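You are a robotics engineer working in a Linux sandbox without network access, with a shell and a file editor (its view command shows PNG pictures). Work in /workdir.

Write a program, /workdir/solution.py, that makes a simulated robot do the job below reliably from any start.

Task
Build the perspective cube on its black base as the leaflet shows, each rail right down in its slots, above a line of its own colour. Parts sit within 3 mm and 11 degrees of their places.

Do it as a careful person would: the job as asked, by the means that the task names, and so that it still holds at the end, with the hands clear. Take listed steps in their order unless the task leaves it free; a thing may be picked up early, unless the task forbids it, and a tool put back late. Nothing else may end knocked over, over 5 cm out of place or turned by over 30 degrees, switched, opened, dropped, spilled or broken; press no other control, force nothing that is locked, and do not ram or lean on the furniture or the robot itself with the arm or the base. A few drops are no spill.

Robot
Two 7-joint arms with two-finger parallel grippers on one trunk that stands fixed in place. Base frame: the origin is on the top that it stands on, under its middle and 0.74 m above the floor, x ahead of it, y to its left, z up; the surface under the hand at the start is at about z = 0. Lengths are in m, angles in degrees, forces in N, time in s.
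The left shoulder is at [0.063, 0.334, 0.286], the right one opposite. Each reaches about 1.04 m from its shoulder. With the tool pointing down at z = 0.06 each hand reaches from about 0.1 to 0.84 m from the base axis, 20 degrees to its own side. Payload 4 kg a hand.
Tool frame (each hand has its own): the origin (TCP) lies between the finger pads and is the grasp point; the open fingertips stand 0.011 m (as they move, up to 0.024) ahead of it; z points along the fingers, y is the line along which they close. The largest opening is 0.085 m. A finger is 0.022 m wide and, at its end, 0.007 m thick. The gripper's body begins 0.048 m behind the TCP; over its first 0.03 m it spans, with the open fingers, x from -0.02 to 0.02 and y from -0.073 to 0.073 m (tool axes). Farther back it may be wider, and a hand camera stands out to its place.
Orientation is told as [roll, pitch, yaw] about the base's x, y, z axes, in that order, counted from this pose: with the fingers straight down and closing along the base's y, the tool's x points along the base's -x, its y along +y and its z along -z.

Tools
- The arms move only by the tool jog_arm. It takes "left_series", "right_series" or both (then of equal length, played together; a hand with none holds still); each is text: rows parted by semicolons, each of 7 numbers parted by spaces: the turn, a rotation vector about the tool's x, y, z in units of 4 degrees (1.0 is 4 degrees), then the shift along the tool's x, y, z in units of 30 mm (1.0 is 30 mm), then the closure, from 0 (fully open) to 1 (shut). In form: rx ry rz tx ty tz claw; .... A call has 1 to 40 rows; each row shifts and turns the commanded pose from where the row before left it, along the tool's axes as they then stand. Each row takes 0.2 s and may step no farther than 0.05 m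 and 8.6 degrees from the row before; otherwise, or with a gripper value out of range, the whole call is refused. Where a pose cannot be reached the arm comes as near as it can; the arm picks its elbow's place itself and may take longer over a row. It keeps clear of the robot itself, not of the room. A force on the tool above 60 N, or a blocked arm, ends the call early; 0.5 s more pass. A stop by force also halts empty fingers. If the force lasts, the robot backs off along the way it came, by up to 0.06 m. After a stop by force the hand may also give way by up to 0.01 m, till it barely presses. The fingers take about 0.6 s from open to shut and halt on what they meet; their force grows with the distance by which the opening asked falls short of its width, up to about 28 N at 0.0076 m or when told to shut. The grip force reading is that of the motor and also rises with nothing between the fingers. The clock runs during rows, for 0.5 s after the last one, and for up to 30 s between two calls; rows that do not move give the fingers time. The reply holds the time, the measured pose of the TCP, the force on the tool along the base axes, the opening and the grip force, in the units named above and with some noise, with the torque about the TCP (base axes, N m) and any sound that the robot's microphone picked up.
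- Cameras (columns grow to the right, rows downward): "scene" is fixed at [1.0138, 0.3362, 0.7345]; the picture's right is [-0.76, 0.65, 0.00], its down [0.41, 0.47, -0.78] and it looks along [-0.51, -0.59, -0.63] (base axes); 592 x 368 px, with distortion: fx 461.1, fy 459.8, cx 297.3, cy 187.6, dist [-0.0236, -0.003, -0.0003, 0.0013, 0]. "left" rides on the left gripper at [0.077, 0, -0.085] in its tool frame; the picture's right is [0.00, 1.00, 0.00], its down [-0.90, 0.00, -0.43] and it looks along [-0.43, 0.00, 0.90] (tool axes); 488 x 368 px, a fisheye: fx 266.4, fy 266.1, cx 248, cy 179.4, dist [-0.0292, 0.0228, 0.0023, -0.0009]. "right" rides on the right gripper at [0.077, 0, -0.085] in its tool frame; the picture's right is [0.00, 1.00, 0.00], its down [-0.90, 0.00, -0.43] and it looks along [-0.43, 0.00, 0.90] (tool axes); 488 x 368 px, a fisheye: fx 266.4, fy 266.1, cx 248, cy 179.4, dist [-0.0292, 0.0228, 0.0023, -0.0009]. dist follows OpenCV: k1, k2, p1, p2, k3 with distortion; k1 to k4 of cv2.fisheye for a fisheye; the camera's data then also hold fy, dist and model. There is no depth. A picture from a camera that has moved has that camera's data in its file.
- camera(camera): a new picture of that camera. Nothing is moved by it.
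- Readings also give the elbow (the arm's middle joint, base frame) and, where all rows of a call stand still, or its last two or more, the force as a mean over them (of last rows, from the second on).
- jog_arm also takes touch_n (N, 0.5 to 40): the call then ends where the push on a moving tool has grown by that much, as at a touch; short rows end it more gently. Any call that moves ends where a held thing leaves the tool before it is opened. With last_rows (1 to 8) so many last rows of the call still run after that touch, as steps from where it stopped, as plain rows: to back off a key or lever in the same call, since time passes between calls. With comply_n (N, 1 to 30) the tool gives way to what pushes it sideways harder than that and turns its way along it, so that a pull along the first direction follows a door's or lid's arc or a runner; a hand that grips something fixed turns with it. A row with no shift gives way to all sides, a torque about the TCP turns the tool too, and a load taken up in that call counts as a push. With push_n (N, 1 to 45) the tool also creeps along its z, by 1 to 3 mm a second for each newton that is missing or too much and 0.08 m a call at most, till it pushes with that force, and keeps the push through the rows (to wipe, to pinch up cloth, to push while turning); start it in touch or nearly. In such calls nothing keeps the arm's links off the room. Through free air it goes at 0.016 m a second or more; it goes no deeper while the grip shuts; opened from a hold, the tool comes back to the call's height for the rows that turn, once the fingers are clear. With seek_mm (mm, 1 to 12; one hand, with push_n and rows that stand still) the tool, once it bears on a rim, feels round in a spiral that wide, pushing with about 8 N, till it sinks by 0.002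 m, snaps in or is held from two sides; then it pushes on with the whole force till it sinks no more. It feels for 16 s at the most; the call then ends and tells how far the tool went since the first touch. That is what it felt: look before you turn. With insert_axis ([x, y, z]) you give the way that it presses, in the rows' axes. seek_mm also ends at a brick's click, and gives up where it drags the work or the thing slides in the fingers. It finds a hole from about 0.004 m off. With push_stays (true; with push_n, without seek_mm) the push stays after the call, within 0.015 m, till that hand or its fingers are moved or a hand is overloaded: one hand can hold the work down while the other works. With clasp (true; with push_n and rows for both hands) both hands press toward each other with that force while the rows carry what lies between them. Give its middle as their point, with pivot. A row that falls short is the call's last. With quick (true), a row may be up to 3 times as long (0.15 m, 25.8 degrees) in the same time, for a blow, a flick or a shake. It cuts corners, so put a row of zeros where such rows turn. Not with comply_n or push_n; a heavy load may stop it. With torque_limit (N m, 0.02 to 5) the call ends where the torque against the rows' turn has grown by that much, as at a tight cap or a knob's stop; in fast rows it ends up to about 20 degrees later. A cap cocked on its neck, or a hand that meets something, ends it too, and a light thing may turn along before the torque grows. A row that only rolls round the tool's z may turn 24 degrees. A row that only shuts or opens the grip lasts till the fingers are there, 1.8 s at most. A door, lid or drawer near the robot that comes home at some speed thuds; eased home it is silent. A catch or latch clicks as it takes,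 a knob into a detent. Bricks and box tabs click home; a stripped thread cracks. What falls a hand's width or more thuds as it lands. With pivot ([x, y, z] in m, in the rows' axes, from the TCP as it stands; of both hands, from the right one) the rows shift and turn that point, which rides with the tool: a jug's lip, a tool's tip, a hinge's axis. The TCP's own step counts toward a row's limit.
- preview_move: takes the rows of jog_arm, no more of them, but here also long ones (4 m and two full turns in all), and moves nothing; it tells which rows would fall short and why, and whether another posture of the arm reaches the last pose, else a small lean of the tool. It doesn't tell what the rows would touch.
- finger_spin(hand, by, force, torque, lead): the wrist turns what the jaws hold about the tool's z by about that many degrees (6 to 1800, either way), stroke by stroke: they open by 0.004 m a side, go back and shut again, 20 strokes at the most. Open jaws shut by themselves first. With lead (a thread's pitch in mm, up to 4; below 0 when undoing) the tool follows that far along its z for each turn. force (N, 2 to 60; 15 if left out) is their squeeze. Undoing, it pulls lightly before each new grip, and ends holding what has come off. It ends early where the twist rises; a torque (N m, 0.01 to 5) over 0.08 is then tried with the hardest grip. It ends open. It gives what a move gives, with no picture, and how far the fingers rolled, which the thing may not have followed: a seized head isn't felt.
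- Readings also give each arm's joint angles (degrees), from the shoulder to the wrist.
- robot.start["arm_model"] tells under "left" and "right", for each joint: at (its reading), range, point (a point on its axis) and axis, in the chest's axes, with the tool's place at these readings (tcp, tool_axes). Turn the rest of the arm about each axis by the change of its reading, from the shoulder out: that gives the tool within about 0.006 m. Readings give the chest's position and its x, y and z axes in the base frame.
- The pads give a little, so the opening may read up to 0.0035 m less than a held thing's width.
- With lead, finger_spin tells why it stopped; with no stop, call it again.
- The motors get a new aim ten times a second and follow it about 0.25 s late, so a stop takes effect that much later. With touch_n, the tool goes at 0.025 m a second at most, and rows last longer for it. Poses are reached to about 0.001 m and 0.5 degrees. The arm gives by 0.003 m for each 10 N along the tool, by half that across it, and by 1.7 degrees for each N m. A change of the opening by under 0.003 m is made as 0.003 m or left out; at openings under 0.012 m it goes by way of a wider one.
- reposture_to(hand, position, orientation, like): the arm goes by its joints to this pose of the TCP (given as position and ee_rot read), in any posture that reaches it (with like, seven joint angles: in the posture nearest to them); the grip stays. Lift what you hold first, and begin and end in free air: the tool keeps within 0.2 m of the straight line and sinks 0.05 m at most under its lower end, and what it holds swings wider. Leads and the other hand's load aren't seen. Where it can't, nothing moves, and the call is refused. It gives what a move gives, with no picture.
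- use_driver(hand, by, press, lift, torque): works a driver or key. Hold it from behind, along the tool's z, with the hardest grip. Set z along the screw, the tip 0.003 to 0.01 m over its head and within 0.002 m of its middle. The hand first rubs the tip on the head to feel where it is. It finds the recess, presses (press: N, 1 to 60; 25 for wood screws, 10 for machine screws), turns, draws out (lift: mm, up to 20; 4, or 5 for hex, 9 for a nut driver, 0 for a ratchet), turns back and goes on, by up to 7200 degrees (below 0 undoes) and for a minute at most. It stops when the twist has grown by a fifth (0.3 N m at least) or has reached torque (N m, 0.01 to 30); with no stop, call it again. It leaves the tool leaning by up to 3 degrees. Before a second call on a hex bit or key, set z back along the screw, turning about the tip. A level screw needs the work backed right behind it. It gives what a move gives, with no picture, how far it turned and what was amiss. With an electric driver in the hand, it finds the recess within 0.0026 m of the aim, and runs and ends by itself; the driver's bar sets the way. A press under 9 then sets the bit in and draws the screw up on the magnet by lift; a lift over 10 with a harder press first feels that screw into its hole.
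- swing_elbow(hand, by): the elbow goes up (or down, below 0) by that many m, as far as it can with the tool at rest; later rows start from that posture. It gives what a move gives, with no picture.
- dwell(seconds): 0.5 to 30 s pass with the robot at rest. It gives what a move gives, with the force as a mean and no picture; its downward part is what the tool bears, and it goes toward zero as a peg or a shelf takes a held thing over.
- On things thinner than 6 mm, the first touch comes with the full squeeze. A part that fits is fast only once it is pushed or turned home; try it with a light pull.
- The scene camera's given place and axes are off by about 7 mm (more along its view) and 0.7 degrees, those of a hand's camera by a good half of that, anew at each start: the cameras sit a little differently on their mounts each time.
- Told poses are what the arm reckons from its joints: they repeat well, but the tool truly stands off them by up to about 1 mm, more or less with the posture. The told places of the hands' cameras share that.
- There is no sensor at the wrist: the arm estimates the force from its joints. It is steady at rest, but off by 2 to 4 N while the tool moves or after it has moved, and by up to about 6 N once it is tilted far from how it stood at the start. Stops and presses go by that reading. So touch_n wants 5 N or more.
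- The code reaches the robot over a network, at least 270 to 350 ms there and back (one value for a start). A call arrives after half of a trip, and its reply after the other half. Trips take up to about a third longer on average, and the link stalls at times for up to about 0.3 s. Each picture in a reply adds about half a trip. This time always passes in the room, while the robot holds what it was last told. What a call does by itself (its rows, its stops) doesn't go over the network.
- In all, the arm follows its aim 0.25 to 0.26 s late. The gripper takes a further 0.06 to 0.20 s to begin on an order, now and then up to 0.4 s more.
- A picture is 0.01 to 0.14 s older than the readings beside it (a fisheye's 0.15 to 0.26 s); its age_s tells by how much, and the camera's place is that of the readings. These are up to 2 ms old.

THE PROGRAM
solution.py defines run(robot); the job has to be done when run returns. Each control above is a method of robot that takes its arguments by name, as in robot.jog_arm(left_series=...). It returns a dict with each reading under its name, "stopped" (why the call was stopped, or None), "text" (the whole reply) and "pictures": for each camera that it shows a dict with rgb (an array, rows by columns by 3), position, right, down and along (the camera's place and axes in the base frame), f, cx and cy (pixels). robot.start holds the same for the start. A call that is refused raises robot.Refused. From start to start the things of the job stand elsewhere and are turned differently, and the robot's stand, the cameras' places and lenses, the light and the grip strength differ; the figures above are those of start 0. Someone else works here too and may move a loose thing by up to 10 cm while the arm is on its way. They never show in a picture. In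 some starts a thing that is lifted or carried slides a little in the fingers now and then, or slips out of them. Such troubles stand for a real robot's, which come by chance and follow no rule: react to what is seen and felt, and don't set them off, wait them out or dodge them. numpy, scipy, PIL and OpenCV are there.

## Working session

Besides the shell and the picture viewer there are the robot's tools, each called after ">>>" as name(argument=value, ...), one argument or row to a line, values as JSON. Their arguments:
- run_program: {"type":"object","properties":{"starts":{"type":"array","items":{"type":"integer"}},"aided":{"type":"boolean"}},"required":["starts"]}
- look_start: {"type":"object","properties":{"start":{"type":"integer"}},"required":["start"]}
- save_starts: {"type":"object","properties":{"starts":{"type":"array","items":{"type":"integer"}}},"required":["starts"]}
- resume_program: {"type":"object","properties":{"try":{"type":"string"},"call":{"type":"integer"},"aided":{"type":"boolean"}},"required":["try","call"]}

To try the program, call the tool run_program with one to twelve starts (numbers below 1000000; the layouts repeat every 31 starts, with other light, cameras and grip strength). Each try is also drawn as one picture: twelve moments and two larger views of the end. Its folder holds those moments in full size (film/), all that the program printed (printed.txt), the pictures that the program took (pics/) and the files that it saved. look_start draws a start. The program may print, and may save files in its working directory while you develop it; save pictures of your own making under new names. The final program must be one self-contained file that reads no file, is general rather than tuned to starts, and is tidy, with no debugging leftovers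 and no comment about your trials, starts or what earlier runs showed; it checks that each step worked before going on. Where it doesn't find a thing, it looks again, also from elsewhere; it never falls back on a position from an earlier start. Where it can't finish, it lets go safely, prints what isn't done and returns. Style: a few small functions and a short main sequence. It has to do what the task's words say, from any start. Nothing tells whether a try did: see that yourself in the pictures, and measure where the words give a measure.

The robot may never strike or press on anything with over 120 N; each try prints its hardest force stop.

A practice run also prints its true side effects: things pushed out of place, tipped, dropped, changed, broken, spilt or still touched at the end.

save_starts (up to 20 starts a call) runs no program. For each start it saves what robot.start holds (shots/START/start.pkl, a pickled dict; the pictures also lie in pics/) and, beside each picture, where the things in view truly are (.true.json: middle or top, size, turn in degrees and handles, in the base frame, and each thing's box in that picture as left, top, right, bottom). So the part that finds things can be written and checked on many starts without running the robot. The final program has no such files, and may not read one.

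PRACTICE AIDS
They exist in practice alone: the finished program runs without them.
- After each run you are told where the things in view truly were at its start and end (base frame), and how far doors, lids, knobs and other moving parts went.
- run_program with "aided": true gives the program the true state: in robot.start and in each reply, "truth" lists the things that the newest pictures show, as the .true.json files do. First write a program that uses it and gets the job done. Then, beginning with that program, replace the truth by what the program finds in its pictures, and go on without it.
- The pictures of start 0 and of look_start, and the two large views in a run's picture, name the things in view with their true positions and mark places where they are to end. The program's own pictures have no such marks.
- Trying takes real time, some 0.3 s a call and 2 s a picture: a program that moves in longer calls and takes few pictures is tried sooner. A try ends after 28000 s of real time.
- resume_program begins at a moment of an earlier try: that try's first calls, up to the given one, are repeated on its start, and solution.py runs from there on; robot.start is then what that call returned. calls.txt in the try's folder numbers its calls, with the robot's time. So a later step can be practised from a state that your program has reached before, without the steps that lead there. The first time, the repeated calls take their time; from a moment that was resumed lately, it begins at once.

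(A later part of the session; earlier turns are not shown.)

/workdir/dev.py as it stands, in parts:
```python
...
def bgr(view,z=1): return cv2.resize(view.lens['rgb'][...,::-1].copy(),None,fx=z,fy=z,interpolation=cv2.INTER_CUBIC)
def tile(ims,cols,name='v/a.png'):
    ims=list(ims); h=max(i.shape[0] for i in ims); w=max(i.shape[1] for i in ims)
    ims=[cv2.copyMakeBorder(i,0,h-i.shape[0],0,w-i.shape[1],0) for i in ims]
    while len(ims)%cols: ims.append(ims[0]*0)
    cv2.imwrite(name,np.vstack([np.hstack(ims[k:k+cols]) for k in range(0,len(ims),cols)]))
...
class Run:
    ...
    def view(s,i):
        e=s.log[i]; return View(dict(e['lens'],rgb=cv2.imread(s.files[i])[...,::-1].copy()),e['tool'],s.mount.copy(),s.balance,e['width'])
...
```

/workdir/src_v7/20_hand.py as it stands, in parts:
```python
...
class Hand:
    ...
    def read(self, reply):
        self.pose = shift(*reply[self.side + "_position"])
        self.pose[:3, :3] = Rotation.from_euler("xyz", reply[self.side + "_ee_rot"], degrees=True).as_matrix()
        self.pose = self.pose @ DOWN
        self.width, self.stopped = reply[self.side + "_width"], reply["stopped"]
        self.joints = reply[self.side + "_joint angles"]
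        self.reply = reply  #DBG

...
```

```bash
cd /workdir && sed -n 735,765p runs/028_start145/notes.txt | cut -c1-250;  sed -n 766,900p runs/028_start145/notes.txt | grep -v "^look\|^jog" | cut -c1-200
```

```text
===== top red rail 2
chose red [ 279.8 -552.1   17.9] yaw 89.1 tilt 0.0 q0.76 cost 1.8 pitch -0 yaw -90 tips [ 0. -0. -6.]
jog 8 {} off [-0.32 -0.82 -0.7 ] [-0.1  -0.1   0.02] w 28.1 F [-2.1, -2.5, -0.1] J [-13   2 -16  94   1  83  87] None
jog swing J [-51   3  -6  94   0  83 135] off 0.5 None
jog 13 {} off [-0.59  0.23  0.08] [ 0.2  -0.3   0.26] w 28.1 F [-0.6, -2.6, 0.8] J [-51  21  -7 128   6  31 128] None
look 100
pick red [ 280.1 -552.5   17.1] yaw 88.9 tilt 0.1 q0.70 was red [ 279.8 -552.1   17.9] yaw 89.1 tilt 0.0 q0.76 TRUTH err [ 0.1 -0.5 -0.9] yaw -0.1 tilt 0
jog 4 {} off [-0.55  0.06 -0.26] [-0.08  0.16  0.08] w 28.1 F [-0.8, -1.5, 0.9] J [-52  22  -7 128   5  30 129] None
jog 18 {'touch_n': 8} off [-0.39 -0.16  0.24] [-0.08  0.16  0.08] w 28.1 F [-1.4, -2.2, 0.7] J [-50  32  -5 131   8  18 126] None
jog 3 {} off [-0.1  0.  -0.2] [ 0. -0. -0.] w 18.1 F [-1.4, -2.1, 0.7] J [-49  32  -5 131   8  18 126] None
jog 6 {} off [0.4  0.09 0.1 ] [ 0. -0. -0.] w 18.1 F [-0.2, -1.7, -2.1] J [-51  26  -7 130   7  25 127] None
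jog 19 {} off [ 0.6  -0.04  0.56] [ 0.2  -0.2  -0.12] w 18.1 F [0.3, -1.8, -3.2] J [-41 -25 -23 126  -9  78 112] None
look 101
hold q0.61 (0.61) slid [ 0.21  0.27 -0.13] [ 0.07 -0.66  0.01] TRUTH err [ 0.5 -0.  -0.9] yaw 0.1 tilt 0
bearer block [ 205.  -231.3  217.3] yaw -90.1 tilt 0.0 q0.76 moved [-0.14  0.16 -0.06] TRUTH err [ 0.  -0.3  0.3] yaw -0.1 tilt 0
bearer block [ 204.9 -402.8  217.4] yaw 0.5 tilt 0.0 q0.40 moved [-0.    0.43 -0.02] TRUTH err [-0.1  0.2  0.4] yaw -0.5 tilt 0
DROPPED aim [-0. -4.  0.]
jog 5 {} off [-0.39 -0.48  0.2 ] [ 0.06  0.24 -0.11] w 18.1 F [-0.1, -1.1, 1.9] J [-41 -26 -28 128  -8  75 108] None
jog 5 {'touch_n': 12} off [ 0.31 -0.18  0.24] [-0.33 -0.06 -0.01] w 18.1 F [-0.3, -0.5, 0.4] J [-41 -26 -29 130  -9  72 107] None
jog 3 {'touch_n': 12} off [-0.22  0.32 -0.12] [ 0.07  0.24 -0.01] w 18.1 F [-1.9, -0.4, 0.1] J [-41 -26 -30 129  -9  73 106] None
jog 9 {'touch_n': 12} off [ 0.02  0.52 -2.28] [-0.03 -1.06  0.09] w 18.1 F [-3.4, -1.2, 4.3] J [-40 -24 -25 130 -10  72 110] None
jog 4 {'touch_n': 12} off [0.79 0.62 0.63] [ 0.06 -0.06  0.19] w 18.1 F [-2.1, -0.2, 5.1] J [-40 -23 -24 131 -11  71 111] None
jog 9 {'touch_n': 12} off [-0.5  -0.18 -0.19] [-0.23  0.44 -0.01] w 18.1 F [-0.1, 0.1, 4.8] J [-41 -22 -26 136 -12  65 112] None
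short -5.8
jog 3 {} off [-0.01 -0.1   0.3 ] [-0.   0.1  0. ] w 38.1 F [-0.1, -1.1, -0.3] J [-41 -22 -26 136 -12  64 112] None
jog 6 {} off [-0.33 -0.11  1.29] [0.5 0.2 0. ] w 38.1 F [-1.3, -1.2, -2.2] J [-40 -25 -21 125 -10  79 113] None
look 102
placed red [ 203.3 -319.   210.8] yaw 89.2 tilt 0.1 q0.28 moved [-1.53  2.04 -0.78] TRUTH err [ -2.7   5.  127.8] yaw -3.8 tilt 15
SETBACK top red rail 2 is not seen in its place
jog 3 {} off [0.04 0.23 0.5 ] [-0.2  0.1  0. ] w 85.1 F [0.5, -1.5, 0.1] J [ -9   7   8  82  -1  91 122] None
jog 12 {} off [ 0.19 -0.58  0.  ] [-0.3   0.2   0.09] w 38.1 F [-1.2, -3.8, -0.4] J [-36   4 -42  94   2  83  83] None
base again base [ 290.9 -317.9   27.5] yaw 0.2 tilt 0.0 q0.80 base [ 276.4 -317.3   27.1] yaw -0.6 tilt 0.0 q0.41
again block [ 205.4 -403.    47.8] yaw -0.0 tilt 1.6 q0.57 moved 0.8 4
again block [ 375.7 -402.1   46.8] yaw 90.3 tilt 1.4 q0.76 moved 0.7 4
again block [ 375.9 -232.2   47.4] yaw -179.9 tilt 1.0 q0.78 moved 0.4 4
again block [ 205.6 -232.    48. ] yaw -90.1 tilt 0.9 q0.69 moved 1.0 4
again green [ 291.7 -402.6   46.8] yaw 0.2 tilt 0.1 q0.79 moved 1.2 4
again green [ 290.6 -232.3   47.2] yaw -179.8 tilt 0.6 q0.77 moved 0.9 4
again red [ 376.  -317.2   46.3] yaw 90.2 tilt 2.2 q0.65 moved 1.2 4
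again red [ 205.  -315.4   44.6] yaw -90.5 tilt 6.4 q0.57 moved 3.6 4
again blue [ 207.5 -405.8  134. ] yaw -0.5 tilt 2.3 q0.41 moved 4.3 4
again blue [ 376.  -402.3  132.9] yaw 91.4 tilt 0.2 q0.88 moved 0.7 4
again blue [ 376.1 -232.   133.1] yaw 179.5 tilt 0.2 q0.86 moved 0.7 4
again blue [ 204.9 -231.7  133.5] yaw -91.4 tilt 0.3 q0.78 moved 1.1 4
again block [ 203.5 -404.6  217.1] yaw 7.7 tilt 1.1 q0.36 moved 2.3 3
again block [ 375.8 -402.6  216.9] yaw 92.6 tilt 0.5 q0.82 moved 0.7 2
again block [ 376.7 -231.8  217.2] yaw 179.7 tilt 0.1 q0.70 moved 0.7 2
again block [ 205.3 -231.5  217.4] yaw -89.8 tilt 0.6 q0.80 moved 0.4 3
again green [ 291.4 -403.6  216.4] yaw 0.2 tilt 3.2 q0.19 moved 1.6 2
again green [ 291.6 -231.5  217.4] yaw 179.8 tilt 0.3 q0.74 moved 0.7 2
again red [ 376.3 -317.3  217.5] yaw 89.5 tilt 2.4 q0.71 moved 0.9 3
again red [ 203.9 -318.5  210.5] yaw 89.3 tilt 3.3 q0.01 moved 0.8 3
found green [ 291.9 -410.   217.4] yaw -174.7 tilt 0.0 q0.76 TRUTH err [-0.1  0.   0.4] yaw 0.3 tilt 2
===== top green rail 1
chose green [ 291.9 -410.   217.4] yaw -174.7 tilt 0.0 q0.76 cost 0.0 pitch -0 yaw -180 tips [-0.  0. -6.]
pick green [ 291.8 -410.1  217.1] yaw -174.7 tilt 0.0 q0.78 was green [ 291.9 -410.   217.4] yaw -174.7 tilt 0.0 q0.76 TRUTH err [-0.2 -0.1  0.1] yaw 0.3 tilt 2
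hold q0.62 (0.62) slid [-0.7   0.4   0.96] [ 0.11 -0.67  0.06] TRUTH err [-0.6  0.  -1.7] yaw 0.2 tilt 2
bearer block [ 205.2 -402.8  217.5] yaw 1.0 tilt 0.0 q0.11 moved [ 0.25  0.   -0.01] TRUTH err [-0.8 14.2  0.5] yaw -4.0 tilt 5
bearer block [ 375.6 -402.2  217.5] yaw 93.5 tilt 0.0 q0.74 moved [-0.1  -0.15 -0.03] TRUTH err [-0.4 -0.2  0.5] yaw -0.5 tilt 0
short 12.2
hold q0.60 (0.41) slid [ 0.13 -0.12 -0.75] [  0.02 -11.87  -0.12] TRUTH err [-0.7 -0.2 -1.5] yaw -0.1 tilt 12
bearer block [ 211.8 -403.8  217.5] yaw 0.3 tilt 0.0 q0.16 moved [ 6.84 -1.    0.01] TRUTH err [10.8 14.2  0.5] yaw 0.3 tilt 6
bearer block [ 376.  -401.9  217.5] yaw 92.9 tilt 0.0 q0.75 moved [0.34 0.34 0.  ] TRUTH err [-0.   0.1  0.5] yaw -0.1 tilt 0
short -4.0
placed green [ 291.3 -403.8  214.9] yaw -179.2 tilt 0.6 q0.21 moved [-0.01 -0.8   1.34] TRUTH err [ -5.7  -0.8 130.9] yaw -1.2 tilt 15
SETBACK top green rail 1 is not seen in its place
base again base [ 291.  -318.    27.5] yaw 0.1 tilt 0.0 q0.85 base [ 277.  -317.6   27.1] yaw -0.4 tilt 0.0 q0.44
again block [ 205.6 -403.2   47.3] yaw 0.6 tilt 1.6 q0.55 moved 1.0 4
again block [ 376.1 -402.2   47. ] yaw 90.3 tilt 1.2 q0.74 moved 0.6 4
again block [ 375.9 -232.4   47.3] yaw -179.9 tilt 1.1 q0.76 moved 0.5 4
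again block [ 205.5 -232.5   47.4] yaw -89.6 tilt 1.1 q0.69 moved 0.8 4
again green [ 290.8 -402.9   47.9] yaw 0.1 tilt 0.3 q0.52 moved 0.8 4
again green [ 291.1 -232.4   47.2] yaw -179.9 tilt 0.4 q0.80 moved 1.2 4
again red [ 376.4 -316.8   47.5] yaw 90.4 tilt 3.1 q0.61 moved 1.0 4
again red [ 206.3 -317.3   47. ] yaw -91.1 tilt 4.3 q0.53 moved 1.0 4
again blue [ 205.4 -405.6  134.4] yaw 1.8 tilt 0.9 q0.42 moved 3.3 4
again blue [ 381.8 -401.8  133. ] yaw 90.7 tilt 4.8 q0.79 moved 5.6 4
again blue [ 376.2 -232.2  133.3] yaw 179.5 tilt 0.1 q0.80 moved 0.9 4
again blue [ 205.2 -232.1  133.4] yaw -91.9 tilt 0.2 q0.75 moved 1.0 4
again block [ 204.9 -404.6  218.1] yaw 3.4 tilt 7.9 q0.33 moved 1.9 4
again block [ 375.1 -402.7  217.6] yaw 95.1 tilt 1.9 q0.35 moved 1.2 4
again block [ 376.6 -231.8  217.1] yaw -179.3 tilt 0.2 q0.72 moved 0.9 4
again block [ 205.3 -231.8  217.3] yaw -89.9 tilt 0.0 q0.77 moved 0.6 3
again green [ 290.7 -232.8  215.8] yaw 179.8 tilt 0.6 q0.85 moved 1.9 1
again red [ 381.2 -317.6  216.6] yaw 92.5 tilt 1.7 q0.40 moved 4.1 4
again green [ 290.  -402.5  213.1] yaw 179.7 tilt 3.7 q0.04 moved 2.5 2
found blue [ 381.8 -401.8  133. ] yaw 90.7 tilt 0.0 q0.79 
found green [ 297.4 -403.9   83.9] yaw -178.4 tilt 15.7 q0.63 TRUTH err [ 0.4 -0.9 -0.1] yaw -0.4 tilt 15
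===== post 2
chose blue [ 381.8 -401.8  133. ] yaw 90.7 tilt 0.0 q0.79 cost 19.4 pitch 30 yaw -150 tips [-0.87  0.    0.5 ]
rearrange blue [ 381.8 -401.8  133. ] yaw 90.7 tilt 0.0 q0.79 to blue [ 413.8 -668.9   18. ] yaw 30.0 tilt 90.0 q0.00
```

```bash
cd /workdir && cat > t55.py <<'EOF'
exec(open('dev.py').read())
R=Run('028_start141')
tile([bgr(R.view(i),1) for i in (76,77,79,80,85,86)],3)
for i in (76,77,80,85,86):
    print(i,[(t['name'],np.round(np.array(t['centre'])*1000),t['yaw'],t['tilt']) for t in R.log[i]['truth'] if t['centre'][2]>0.06])
EOF
OMP_NUM_THREADS=1 python3 t55.py
```

```text
76 [('corner block', array([ 205., -403.,  217.]), 0.0, 0), ('corner block', array([ 375., -233.,  217.]), 180.0, 0), ('corner block', array([ 376., -403.,  217.]), 90.0, 0), ('corner block', array([ 206., -232.,  217.]), -90.0, 0), ('green rail', array([ 283., -404.,  271.]), 0.0, 1)]
77 [('corner block', array([ 205., -403.,  217.]), 0.0, 0), ('corner block', array([ 375., -233.,  217.]), 180.0, 0), ('corner block', array([ 393., -403.,  217.]), 90.0, 6), ('corner block', array([ 206., -232.,  217.]), -90.0, 0), ('green rail', array([ 297., -400.,   81.]), 5.0, 15)]
80 [('corner block', array([ 205., -403.,  217.]), 0.0, 0), ('corner block', array([ 375., -233.,  217.]), 180.0, 0), ('corner block', array([ 393., -403.,  217.]), 90.0, 6), ('corner block', array([ 206., -232.,  217.]), -90.0, 0), ('green rail', array([ 297., -400.,   81.]), 5.0, 15)]
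85 [('corner block', array([ 205., -403.,  217.]), 0.0, 0), ('corner block', array([ 375., -233.,  217.]), 180.0, 0), ('corner block', array([ 393., -403.,  217.]), 90.0, 6), ('corner block', array([ 206., -232.,  217.]), -90.0, 0), ('green rail', array([ 297., -400.,   81.]), 5.0, 15)]
86 [('corner block', array([ 205., -403.,  217.]), 0.0, 0), ('corner block', array([ 375., -233.,  217.]), 180.0, 0), ('corner block', array([ 393., -403.,  217.]), 90.0, 6), ('corner block', array([ 206., -232.,  217.]), -90.0, 0), ('green rail', array([ 297., -400.,   81.]), 5.0, 15)]
```

View /workdir/v/a.png

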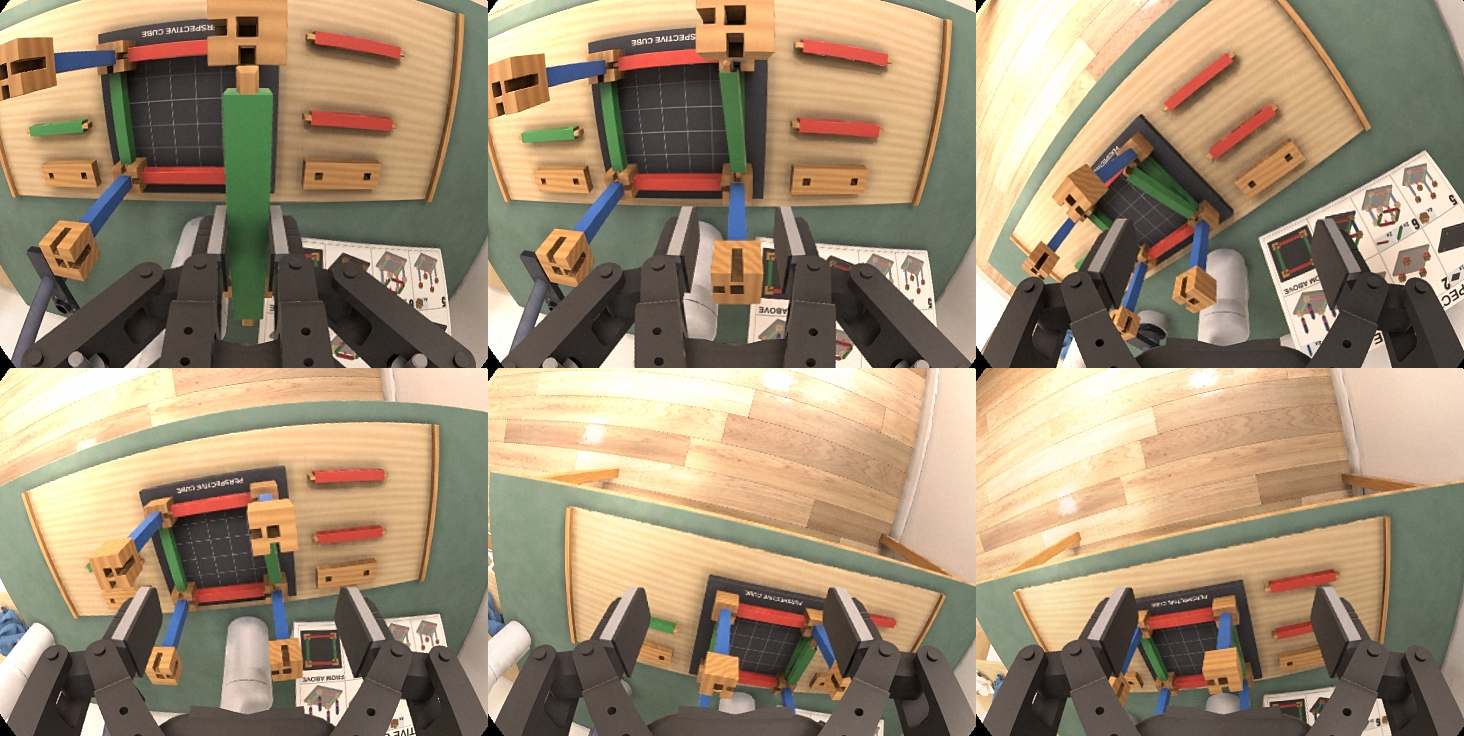

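```bash
cd /workdir && cat > t56.py <<'EOF'
import glob,re,numpy as np,collections
S=collections.defaultdict(list)
for f in sorted(glob.glob('runs/0[12]*/notes.txt')):
    if int(f[5:8])<16: continue
    L=open(f).read().split('\n'); seat=''
    for i,l in enumerate(L):
        if l.startswith('====='): seat=l[6:]
        if l.startswith('rearrange') or l.startswith('SETBACK'): seat='other'
        if l.startswith('short'):
            s=float(l.split()[1]); touched=not L[i-1].endswith('None')
            F=eval(re.search(r'F (\[.*?\])',L[i-1]).group(1))
            ok=not any(x.startswith('SETBACK') for x in L[i+1:i+7])
            k=re.sub(r' \d| green| red','',seat)
            if s<3: S[k].append((s,touched,F[2],ok,f[5:18],seat))
for k,v in S.items():
    s=np.array([x[0] for x in v if x[3]]); print(k,len(v),'short',np.percentile(s,[0,1,10,50,90,100]).round(1),'untouched',sum(not x[1] for x in v))
    for x in v:
        if not x[1] or not x[3]: print('    ',x)
EOF
python3 t56.py | head -120
```

```text
bottom block 151 short [-1.3 -1.1 -0.8 -0.4  0.   0.5] untouched 2
     (-0.4, False, 11.9, True, '021_start116/', 'bottom block 3')
     (-0.3, False, 12.5, True, '021_start19/n', 'bottom block 3')
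bottom rail 153 short [-4.1 -2.5 -1.7 -0.9 -0.4  0.1] untouched 16
     (-0.8, False, 11.6, True, '016_start12/n', 'bottom red rail 1')
     (-2.0, False, 10.7, True, '016_start26/n', 'bottom red rail 1')
     (-1.7, False, 10.3, True, '018_start1/no', 'bottom red rail 1')
     (-4.1, False, 6.2, True, '018_start38/n', 'bottom red rail 1')
     (-1.6, False, 12.0, True, '020_start104/', 'bottom red rail 1')
     (-2.6, False, 13.3, True, '020_start105/', 'bottom green rail 1')
     (-2.5, False, 10.4, True, '020_start105/', 'bottom green rail 2')
     (-2.1, False, 8.8, True, '020_start105/', 'bottom red rail 1')
     (-1.2, False, 9.0, True, '020_start107/', 'bottom red rail 1')
     (-1.2, False, 8.8, True, '020_start111/', 'bottom red rail 1')
     (-1.2, False, 10.1, True, '020_start112/', 'bottom red rail 1')
     (-1.7, False, 10.3, True, '021_start1/no', 'bottom red rail 1')
     (-1.0, False, 10.6, True, '021_start119/', 'bottom red rail 1')
     (-1.3, False, 8.7, True, '023_start127/', 'bottom red rail 1')
     (-1.5, False, 10.4, True, '025_start132/', 'bottom red rail 1')
     (-1.7, False, 10.0, True, '026_start136/', 'bottom red rail 1')
     (-0.9, True, 1.1, False, '028_start151/', 'bottom red rail 1')
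post 152 short [-3.1 -1.7 -1.2 -0.6  0.1  2.4] untouched 34
     (-0.7, False, 10.3, True, '016_start26/n', 'post 2')
     (-0.9, False, 10.4, True, '016_start26/n', 'post 3')
     (-1.4, False, 11.5, True, '016_start26/n', 'post 4')
     (-1.4, False, 9.8, True, '018_start1/no', 'post 2')
     (-1.2, False, 11.5, True, '018_start1/no', 'post 3')
     (-0.8, False, 12.3, True, '018_start19/n', 'post 2')
     (-0.6, False, 12.2, True, '018_start19/n', 'post 3')
     (-1.7, False, 10.8, True, '018_start38/n', 'post 2')
     (-1.2, False, 10.3, True, '020_start104/', 'post 2')
     (-0.4, False, 13.3, True, '020_start105/', 'post 2')
     (-0.4, False, 9.8, True, '020_start106/', 'post 2')
     (-0.6, False, 8.7, True, '020_start111/', 'post 3')
     (-0.6, False, 11.2, True, '020_start112/', 'post 2')
     (-0.5, False, 12.0, True, '020_start112/', 'post 3')
     (-0.4, False, 11.6, True, '020_start113/', 'post 3')
     (-0.4, False, 14.2, True, '020_start115/', 'post 2')
     (-0.8, False, 12.2, True, '020_start115/', 'post 3')
     (-1.3, False, 9.2, True, '021_start1/no', 'post 3')
     (-1.0, False, 12.0, True, '021_start1/no', 'post 4')
     (-0.7, False, 9.6, True, '021_start116/', 'post 2')
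     (-1.0, False, 9.7, True, '021_start116/', 'post 3')
     (-1.6, False, 11.3, True, '021_start118/', 'post 2')
     (-0.3, False, 10.6, True, '021_start119/', 'post 3')
     (-0.3, False, 12.9, True, '021_start19/n', 'post 2')
     (-0.1, False, 12.7, True, '021_start19/n', 'post 3')
     (-0.6, False, 11.4, True, '023_start127/', 'post 2')
     (-0.5, False, 10.8, True, '023_start127/', 'post 3')
     (-0.1, False, 11.6, True, '025_start132/', 'post 3')
     (-0.7, False, 12.6, True, '025_start133/', 'post 2')
     (-0.7, False, 10.5, True, '026_start136/', 'post 2')
     (-1.7, False, 8.0, True, '028_start142/', 'post 2')
     (-0.2, False, 10.2, True, '028_start142/', 'post 3')
     (-1.0, False, 10.2, True, '028_start151/', 'post 2')
     (-3.1, False, 19.6, True, '028_start151/', 'post 1')
top block 145 short [-1.4 -1.3 -1.  -0.5  0.   2.8] untouched 49
     (0.2, False, 11.6, True, '016_start12/n', 'top block 2')
     (-0.2, False, 10.3, True, '016_start12/n', 'top block 3')
     (-1.4, False, 7.4, True, '016_start26/n', 'top block 2')
     (-0.5, False, 9.9, True, '016_start26/n', 'top block 3')
     (-1.1, False, 12.3, True, '018_start1/no', 'top block 1')
     (-1.4, False, 10.5, True, '018_start1/no', 'top block 2')
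     (-0.5, False, 13.8, True, '018_start19/n', 'top block 2')
     (-1.1, False, 10.7, True, '018_start38/n', 'top block 2')
     (-0.7, False, 9.8, True, '020_start104/', 'top block 3')
     (-0.8, False, 11.8, True, '020_start105/', 'top block 2')
     (-0.9, False, 12.0, True, '020_start105/', 'top block 3')
     (-0.9, False, 7.5, True, '020_start106/', 'top block 2')
     (-0.9, False, 9.2, True, '020_start107/', 'top block 3')
     (-0.5, False, 12.1, True, '020_start107/', 'top block 4')
     (-0.4, False, 12.4, True, '020_start108/', 'top block 3')
     (-1.0, False, 9.5, True, '020_start109/', 'top block 2')
     (-0.8, False, 10.3, True, '020_start109/', 'top block 3')
     (-0.5, False, 8.3, True, '020_start111/', 'top block 3')
     (-0.5, False, 10.8, True, '020_start112/', 'top block 3')
     (-0.4, False, 10.8, True, '020_start113/', 'top block 3')
     (-1.0, False, 11.9, True, '020_start114/', 'top block 2')
     (-0.9, False, 13.7, True, '020_start115/', 'top block 2')
     (-0.8, False, 11.9, True, '020_start115/', 'top block 3')
     (-0.9, False, 9.9, True, '021_start1/no', 'top block 2')
     (-0.9, False, 9.8, True, '021_start1/no', 'top block 3')
     (-0.3, False, 11.4, True, '021_start116/', 'top block 1')
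     (-0.5, False, 8.7, True, '021_start116/', 'top block 2')
     (-0.4, False, 10.4, True, '021_start116/', 'top block 3')
     (-0.8, False, 12.0, True, '021_start117/', 'top block 3')
     (0.1, False, 12.0, True, '021_start119/', 'top block 2')
     (-0.3, False, 10.1, True, '021_start119/', 'top block 3')
     (0.0, False, 12.3, True, '021_start19/n', 'top block 2')
     (0.1, False, 13.2, True, '021_start19/n', 'top block 3')
     (-0.7, False, 9.8, True, '023_start127/', 'top block 2')
     (-0.4, False, 9.3, True, '023_start127/', 'top block 3')
     (-1.0, False, 9.4, True, '025_start132/', 'top block 2')
     (-1.0, False, 10.5, True, '025_start132/', 'top block 3')
     (-0.6, False, 12.0, True, '025_start133/', 'top block 2')
     (-0.6, False, 12.1, True, '026_start135/', 'top block 3')
     (-0.4, False, 9.1, True, '026_start136/', 'top block 2')
     (-0.5, False, 11.6, True, '026_start137/', 'top block 2')
     (-0.2, False, 14.7, True, '026_start137/', 'top block 3')
     (-0.4, False, 8.5, True, '026_start138/', 'top block 3')
     (-0.7, False, 11.0, True, '028_start141/', 'top block 2')
     (-0.7, False, 7.5, True, '028_start141/', 'top block 3')
     (-1.2, False, 9.7, True, '028_start142/', 'top block 2')
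     (-0.5, False, 10.3, True, '028_start142/', 'top block 3')
     (-0.6, False, 10.4, True, '028_start145/', 'top block 3')
     (-0.8, False, 10.4, True, '028_start151/', 'top block 3')
top rail 140 short [-3.3 -3.  -2.3 -1.  -0.2  2.6] untouched 61
     (-0.6, False, 10.5, True, '016_start12/n', 'top green rail 2')
     (-0.8, False, 10.4, True, '016_start12/n', 'top red rail 1')
     (-1.3, False, 10.2, True, '016_start12/n', 'top red rail 2')
     (-1.3, False, 11.6, True, '016_start26/n', 'top green rail 2')
     (-2.3, False, 5.6, True, '016_start26/n', 'top red rail 1')
     (-1.2, False, 14.0, True, '018_start10/n', 'top green rail 2')
     (-1.9, False, 12.5, True, '018_start10/n', 'top red rail 1')
     (-2.4, False, 11.0, True, '018_start38/n', 'top green rail 2')
     (-3.3, False, 7.9, True, '018_start38/n', 'top red rail 1')
     (-1.5, False, 9.3, True, '020_start104/', 'top red rail 1')
     (-2.0, False, 12.5, True, '020_start105/', 'top green rail 1')
     (-2.3, False, 8.9, True, '020_start105/', 'top green rail 2')
     (-2.4, False, 8.4, True, '020_start105/', 'top red rail 1')Exception ignored on flushing sys.stdout:
BrokenPipeError: [Errno 32] Broken pipe
```

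```bash
cd /workdir && sed -n 799,955p runs/028_start151/notes.txt | grep -v "^look\|swing\|^chose\|^pick" | grep -v "^jog [0-9]* {} " | cut -c1-175
```

```text
===== top green rail 1
jog 18 {'touch_n': 8} off [-0.34 -0.55 -0.34] [ 0.06  0.22 -0.16] w 27.7 F [-0.4, 0.4, 0.9] J [  46   35    5  121   -7   25 -123] None
hold q0.55 (0.55) slid [ 0.85 -0.46 -1.69] [-0.08  0.31  0.02] TRUTH err [-0.   0.7 -0. ] yaw 0.5 tilt 1
bearer block [ 207.1 -402.8  217.2] yaw 0.1 tilt 0.0 q0.14 moved [-0.09 -0.    0.  ] TRUTH err [0.1 0.2 0.2] yaw 0.1 tilt 0
bearer block [ 377.5 -404.   217.3] yaw 90.2 tilt 0.0 q0.66 moved [-0.42 -0.32  0.01] TRUTH err [0.5 0.  0.3] yaw 0.2 tilt 0
DROPPED aim [-4.    0.03  0.  ]
jog 5 {'touch_n': 12} off [ 0.02 -0.32  0.21] [-0.08 -0.19  0.04] w 17.9 F [-1.2, -0.1, 2.3] J [ 25  -4  39 119   4  70  12] None
jog 3 {'touch_n': 12} off [-0.26  0.25  0.43] [-0.07 -0.19  0.14] w 17.9 F [-1.5, -0.1, 1.2] J [ 25  -4  39 118   4  70  12] None
jog 10 {'touch_n': 12} off [ 0.6  -0.44 -1.67] [ 0.32 -0.29 -0.36] w 17.9 F [0.9, -0.3, 5.8] J [ 24  -8  38 122   5  65  11] None
jog 3 {'touch_n': 12} off [0.32 0.38 0.53] [ 0.22  0.31 -0.06] w 17.9 F [0.0, 0.3, 5.9] J [ 24  -8  38 123   6  64  11] None
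jog 9 {'touch_n': 12} off [  1.21   0.34 -19.07] [ 0.02  0.71 -0.16] w 17.9 F [-0.6, 0.1, 2.0] J [ 24  -8  38 124   5  62  11] stopped in row 5 (right hand): the force on the 
short 13.1
hold q0.60 (0.40) slid [ 0.63 -0.   -1.63] [ -0.01 -13.43   0.15] TRUTH err [-0.7  0.5  0.1] yaw 0.1 tilt 13
bearer block [ 211.2 -406.8  217.2] yaw 0.0 tilt 0.0 q0.23 moved [ 4.   -4.03 -0.  ] TRUTH err [ 5.2 -3.8  0.2] yaw 0.0 tilt 0
bearer block [ 377.2 -403.9  217.3] yaw 90.4 tilt 0.0 q0.65 moved [-0.24  0.11 -0.02] TRUTH err [0.2 0.1 0.3] yaw 0.4 tilt 0
jog 5 {'touch_n': 12} off [0.21 0.31 0.15] [-0.1   0.18  0.07] w 17.9 F [-0.6, -1.7, 1.7] J [ 23 -17  34 128   9  59   6] None
jog 3 {'touch_n': 12} off [ 0.72 -0.12  0.13] [ 0.27 -0.22 -0.42] w 17.9 F [-1.3, -1.9, 1.0] J [ 23 -16  35 127   8  59   7] None
jog 10 {'touch_n': 12} off [-0.08 -0.21 -0.35] [-0.2  -0.02  0.07] w 17.9 F [-0.5, -2.4, 0.5] J [ 21 -20  32 131  10  53   4] None
jog 3 {'touch_n': 12} off [ 0.08 -0.09  0.3 ] [-0.3  -0.12  0.07] w 17.9 F [-0.8, -2.1, 0.7] J [ 21 -20  32 132  11  52   5] None
jog 9 {'touch_n': 12} off [ 2.13 -0.61 -4.97] [0.   0.48 0.07] w 17.9 F [-0.1, -1.5, 1.4] J [ 22 -18  34 136  10  47   6] stopped in row 9 (right hand): the force on the tool 
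short -0.7
placed green [ 292.6 -403.4  216.5] yaw 179.6 tilt 0.8 q0.71 moved [-0.67 -0.47 -0.15] TRUTH err [-0.4  0.6 -0.5] yaw -0.4 tilt 0
===== top green rail 2
jog 18 {'touch_n': 8} off [-1.21 -0.24  0.3 ] [ 0.    0.09 -0.13] w 28.1 F [-1.1, 0.6, 0.2] J [  51   33    4  128   -6   20 -133] None
hold q0.61 (0.61) slid [ 1.17 -0.38 -1.67] [-0.02  0.67  0.12] TRUTH err [-0.3  0.5  0.3] yaw 0.3 tilt 0
bearer block [ 378.  -233.2  217.2] yaw 178.5 tilt 0.0 q0.68 moved [0.05 0.22 0.01] TRUTH err [-0.  -0.2  0.2] yaw -1.5 tilt 0
bearer block [ 207.8 -233.4  217.2] yaw -89.8 tilt 0.0 q0.32 moved [-0.01 -0.    0.  ] TRUTH err [-0.2  0.6  0.2] yaw 0.2 tilt 0
DROPPED aim [-4.  0.  0.]
jog 5 {'touch_n': 12} off [ 0.15 -0.18  0.04] [ 0.39 -0.03  0.19] w 17.9 F [-1.1, 0.9, 2.4] J [ 43  -2  22 117  -2  70 -20] None
jog 3 {'touch_n': 12} off [0.08 0.31 0.34] [-0.31  0.07  0.19] w 17.9 F [-1.0, 0.5, 0.7] J [ 43  -1  22 117  -1  70 -20] None
jog 10 {'touch_n': 12} off [ 0.79 -0.08 -2.43] [ 0.18 -0.23 -0.31] w 17.9 F [-0.9, 0.2, 2.9] J [ 44  -5  20 121   1  65 -24] None
jog 4 {'touch_n': 12} off [-0.47 -0.38  0.49] [-0.02 -0.13  0.09] w 17.9 F [-0.3, -0.4, 2.9] J [ 44  -5  20 122   2  64 -25] None
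jog 9 {'touch_n': 12} off [  0.1   -0.29 -19.12] [0.08 0.37 0.09] w 17.9 F [-0.5, 0.4, 0.6] J [ 44  -5  20 123   2  62 -25] stopped in row 5 (right hand): the force on the too
short 13.1
hold q0.65 (0.32) slid [0.69 0.04 0.93] [  0.03 -10.87  -0.12] TRUTH err [-0.6 -0.2 -1.9] yaw -0.0 tilt 13
bearer block [ 377.8 -233.2  217.2] yaw 179.3 tilt 0.0 q0.63 moved [-0.23  0.03  0.01] TRUTH err [-0.2 -0.2  0.2] yaw -0.7 tilt 0
bearer block [ 205.9 -234.4  217.2] yaw -89.7 tilt 0.0 q0.22 moved [-1.82 -1.   -0.01] TRUTH err [-0.1 -0.4  0.2] yaw 0.3 tilt 0
jog 5 {'touch_n': 12} off [0.31 0.14 0.11] [-0.2  -0.2   0.03] w 17.9 F [-1.4, 0.9, 0.2] J [ 44 -10  15 124   6  62 -31] None
jog 3 {'touch_n': 12} off [ 0.17  0.03 -0.51] [0.2  0.1  0.03] w 17.9 F [-2.2, 1.5, -0.5] J [ 43  -9  16 123   6  61 -30] None
jog 10 {'touch_n': 12} off [-0.33  0.04  0.21] [-0.35  0.1  -0.27] w 17.9 F [-1.2, 0.9, -0.6] J [ 44 -12  11 128  10  56 -37] None
jog 3 {'touch_n': 12} off [-0.01 -0.16 -0.44] [ 0.43  0.   -0.17] w 17.9 F [-1.7, 0.9, -0.5] J [ 44 -12  12 128   9  55 -36] None
jog 9 {'touch_n': 12} off [ 1.77 -0.46 -2.97] [-0.04  0.3   0.22] w 17.9 F [-1.1, -0.3, 7.5] J [ 43 -10  11 132  10  50 -38] None
short -2.8
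placed green [ 293.3 -233.1  217.1] yaw 180.0 tilt 0.2 q0.72 moved [-0.74 -0.58  2.63] TRUTH err [ 0.3 -0.1  0.1] yaw -0.0 tilt 0
===== top red rail 1
jog 18 {'touch_n': 8} off [-0.92 -0.57  0.82] [-0.17 -0.17  0.11] w 28.1 F [0.4, 0.8, -0.4] J [-35  34   6 124  -9  22 141] None
hold q0.62 (0.62) slid [ 1.11 -0.17 -0.55] [ 0.02 -0.6  -0.17] TRUTH err [-0.7  0.5 -1.1] yaw 0.3 tilt 1
bearer block [ 377.2 -403.9  217.3] yaw 90.2 tilt 0.0 q0.25 moved [-0.   -0.02  0.  ] TRUTH err [0.2 0.1 0.3] yaw 0.2 tilt 0
bearer block [ 377.8 -233.4  217.2] yaw -180.0 tilt 0.0 q0.59 moved [ 0.08 -0.24 -0.06] TRUTH err [-0.2 -0.4  0.2] yaw 0.0 tilt 0
DROPPED aim [-0.02 -4.    0.  ]
jog 5 {'touch_n': 12} off [ 0.26  0.07 -0.37] [-0.27 -0.2  -0.14] w 17.9 F [-0.4, 0.9, 0.6] J [ -1   5  -7 110   6  65  82] None
jog 3 {'touch_n': 12} off [-0.26  1.26  0.57] [ 0.13  0.1  -0.14] w 17.9 F [-0.6, 0.5, 0.5] J [ -1   5  -7 110   5  66  82] None
jog 10 {'touch_n': 12} off [-0.08 -0.53 -1.93] [-0.18 -0.3   0.16] w 17.9 F [-0.7, 0.3, 4.4] J [ -4   5  -6 111   0  64  88] None
jog 3 {'touch_n': 12} off [ 0.61 -0.13 -0.23] [-0.08  0.    0.16] w 17.9 F [-1.2, 0.2, 4.3] J [ -5   5  -5 112   0  63  89] None
jog 9 {'touch_n': 12} off [  0.7    0.58 -18.33] [ 0.02  0.2  -0.24] w 17.9 F [-0.5, -1.2, 1.9] J [ -5   6  -5 112   0  62  90] stopped in row 5 (right hand): the force on the
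short 12.3
hold q0.68 (0.39) slid [ 0.73 -0.09  0.3 ] [ -0.01 -10.38   0.17] TRUTH err [ 0.  -0.4 -2.8] yaw 0.3 tilt 13
bearer block [ 377.2 -404.   217.3] yaw 90.3 tilt 0.0 q0.20 moved [-0.   -0.1   0.01] TRUTH err [0.2 1.  0.3] yaw 0.3 tilt 0
bearer block [ 377.3 -233.4  217.1] yaw 179.6 tilt 0.0 q0.57 moved [-0.58  0.01 -0.05] TRUTH err [-0.7 -0.4  0.1] yaw -0.4 tilt 0
jog 5 {'touch_n': 12} off [0.   0.27 0.14] [ 0.07  0.03 -0.43] w 17.9 F [-1.3, 1.1, 1.3] J [ -8   5  -3 110  -6  65  98] None
jog 3 {'touch_n': 12} off [ 0.45 -0.44 -0.32] [-0.08  0.03  0.07] w 17.9 F [-0.6, 1.1, 0.8] J [ -8   4  -4 111  -6  65  96] None
jog 10 {'touch_n': 12} off [0.02 0.36 0.43] [ 0.03 -0.27 -0.03] w 17.9 F [-0.4, 0.8, -0.5] J [-11   6  -2 112 -12  65 104] None
jog 3 {'touch_n': 12} off [ 0.39  0.77 -0.41] [-0.25  0.13 -0.13] w 17.9 F [-1.2, 0.0, -0.9] J [-12   6  -2 112 -12  64 105] None
jog 9 {'touch_n': 12} off [ 0.06  0.07 -2.92] [0.05 0.23 0.36] w 17.9 F [-1.1, 0.7, 7.1] J [-12   8  -2 115 -12  60 106] None
short -3.1
placed red [ 376.8 -319.4  216.6] yaw 89.8 tilt 0.3 q0.73 moved [-0.3  -0.41  2.5 ] TRUTH err [-0.2 -0.4 -0.4] yaw -0.2 tilt 0
===== top red rail 2
jog 18 {'touch_n': 8} off [ 0.39 -0.1   0.51] [ 0.12  0.04 -0.07] w 28.1 F [-0.2, -0.6, 1.5] J [-45  32   0 131  -1  17 136] None
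hold q0.66 (0.66) slid [ 1.23 -0.37 -0.63] [-0.08 -0.7  -0.12] TRUTH err [ 0.7  0.2 -1.3] yaw -0.0 tilt 0
bearer block [ 207.7 -233.4  217.2] yaw -89.3 tilt 0.0 q0.36 moved [-0.07  0.02 -0.  ] TRUTH err [ 1.7 -0.4  0.2] yaw 0.7 tilt 0
bearer block [ 206.8 -402.7  217.2] yaw -0.5 tilt 0.0 q0.61 moved [-0.33  0.14 -0.03] TRUTH err [0.8 0.3 0.2] yaw -0.5 tilt 0
DROPPED aim [ 4.   -0.02  0.  ]
jog 5 {'touch_n': 12} off [ 0.44 -0.43 -0.98] [ 0.22  0.1  -0.14] w 17.9 F [-1.2, 0.4, 3.1] J [-56 -25 -29 129 -16  75 -56] None
jog 3 {'touch_n': 12} off [ 0.08  0.55 -0.55] [-0.08  0.1  -0.14] w 17.9 F [-1.1, 0.7, 2.4] J [-56 -25 -29 129 -16  75 -56] None
jog 10 {'touch_n': 12} off [-0.41 -1.33 -3.61] [ 0.22 -0.2   0.16] w 17.9 F [-1.1, -0.9, 12.5] J [-57 -27 -34 130 -15  74 -60] None
jog 4 {'touch_n': 12} off [ 0.57 -0.23 -1.7 ] [0.32 0.   0.16] w 17.9 F [-0.4, -0.4, 17.0] J [-57 -28 -34 130 -15  73 -61] None
jog 10 {'touch_n': 12} off [-0.58  1.08  3.58] [-0.38 -0.1  -0.04] w 21.3 F [0.6, -0.8, 7.0] J [-58 -25 -39 135 -16  66 -62] None
short -9.6
placed red [ 207.6 -318.   203.7] yaw -90.1 tilt 0.3 q0.71 moved [-2.59 -0.7  -3.89] TRUTH err [  4.6  -1.  -37.3] yaw -0.1 tilt 51
SETBACK top red rail 2 is not seen in its place
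```

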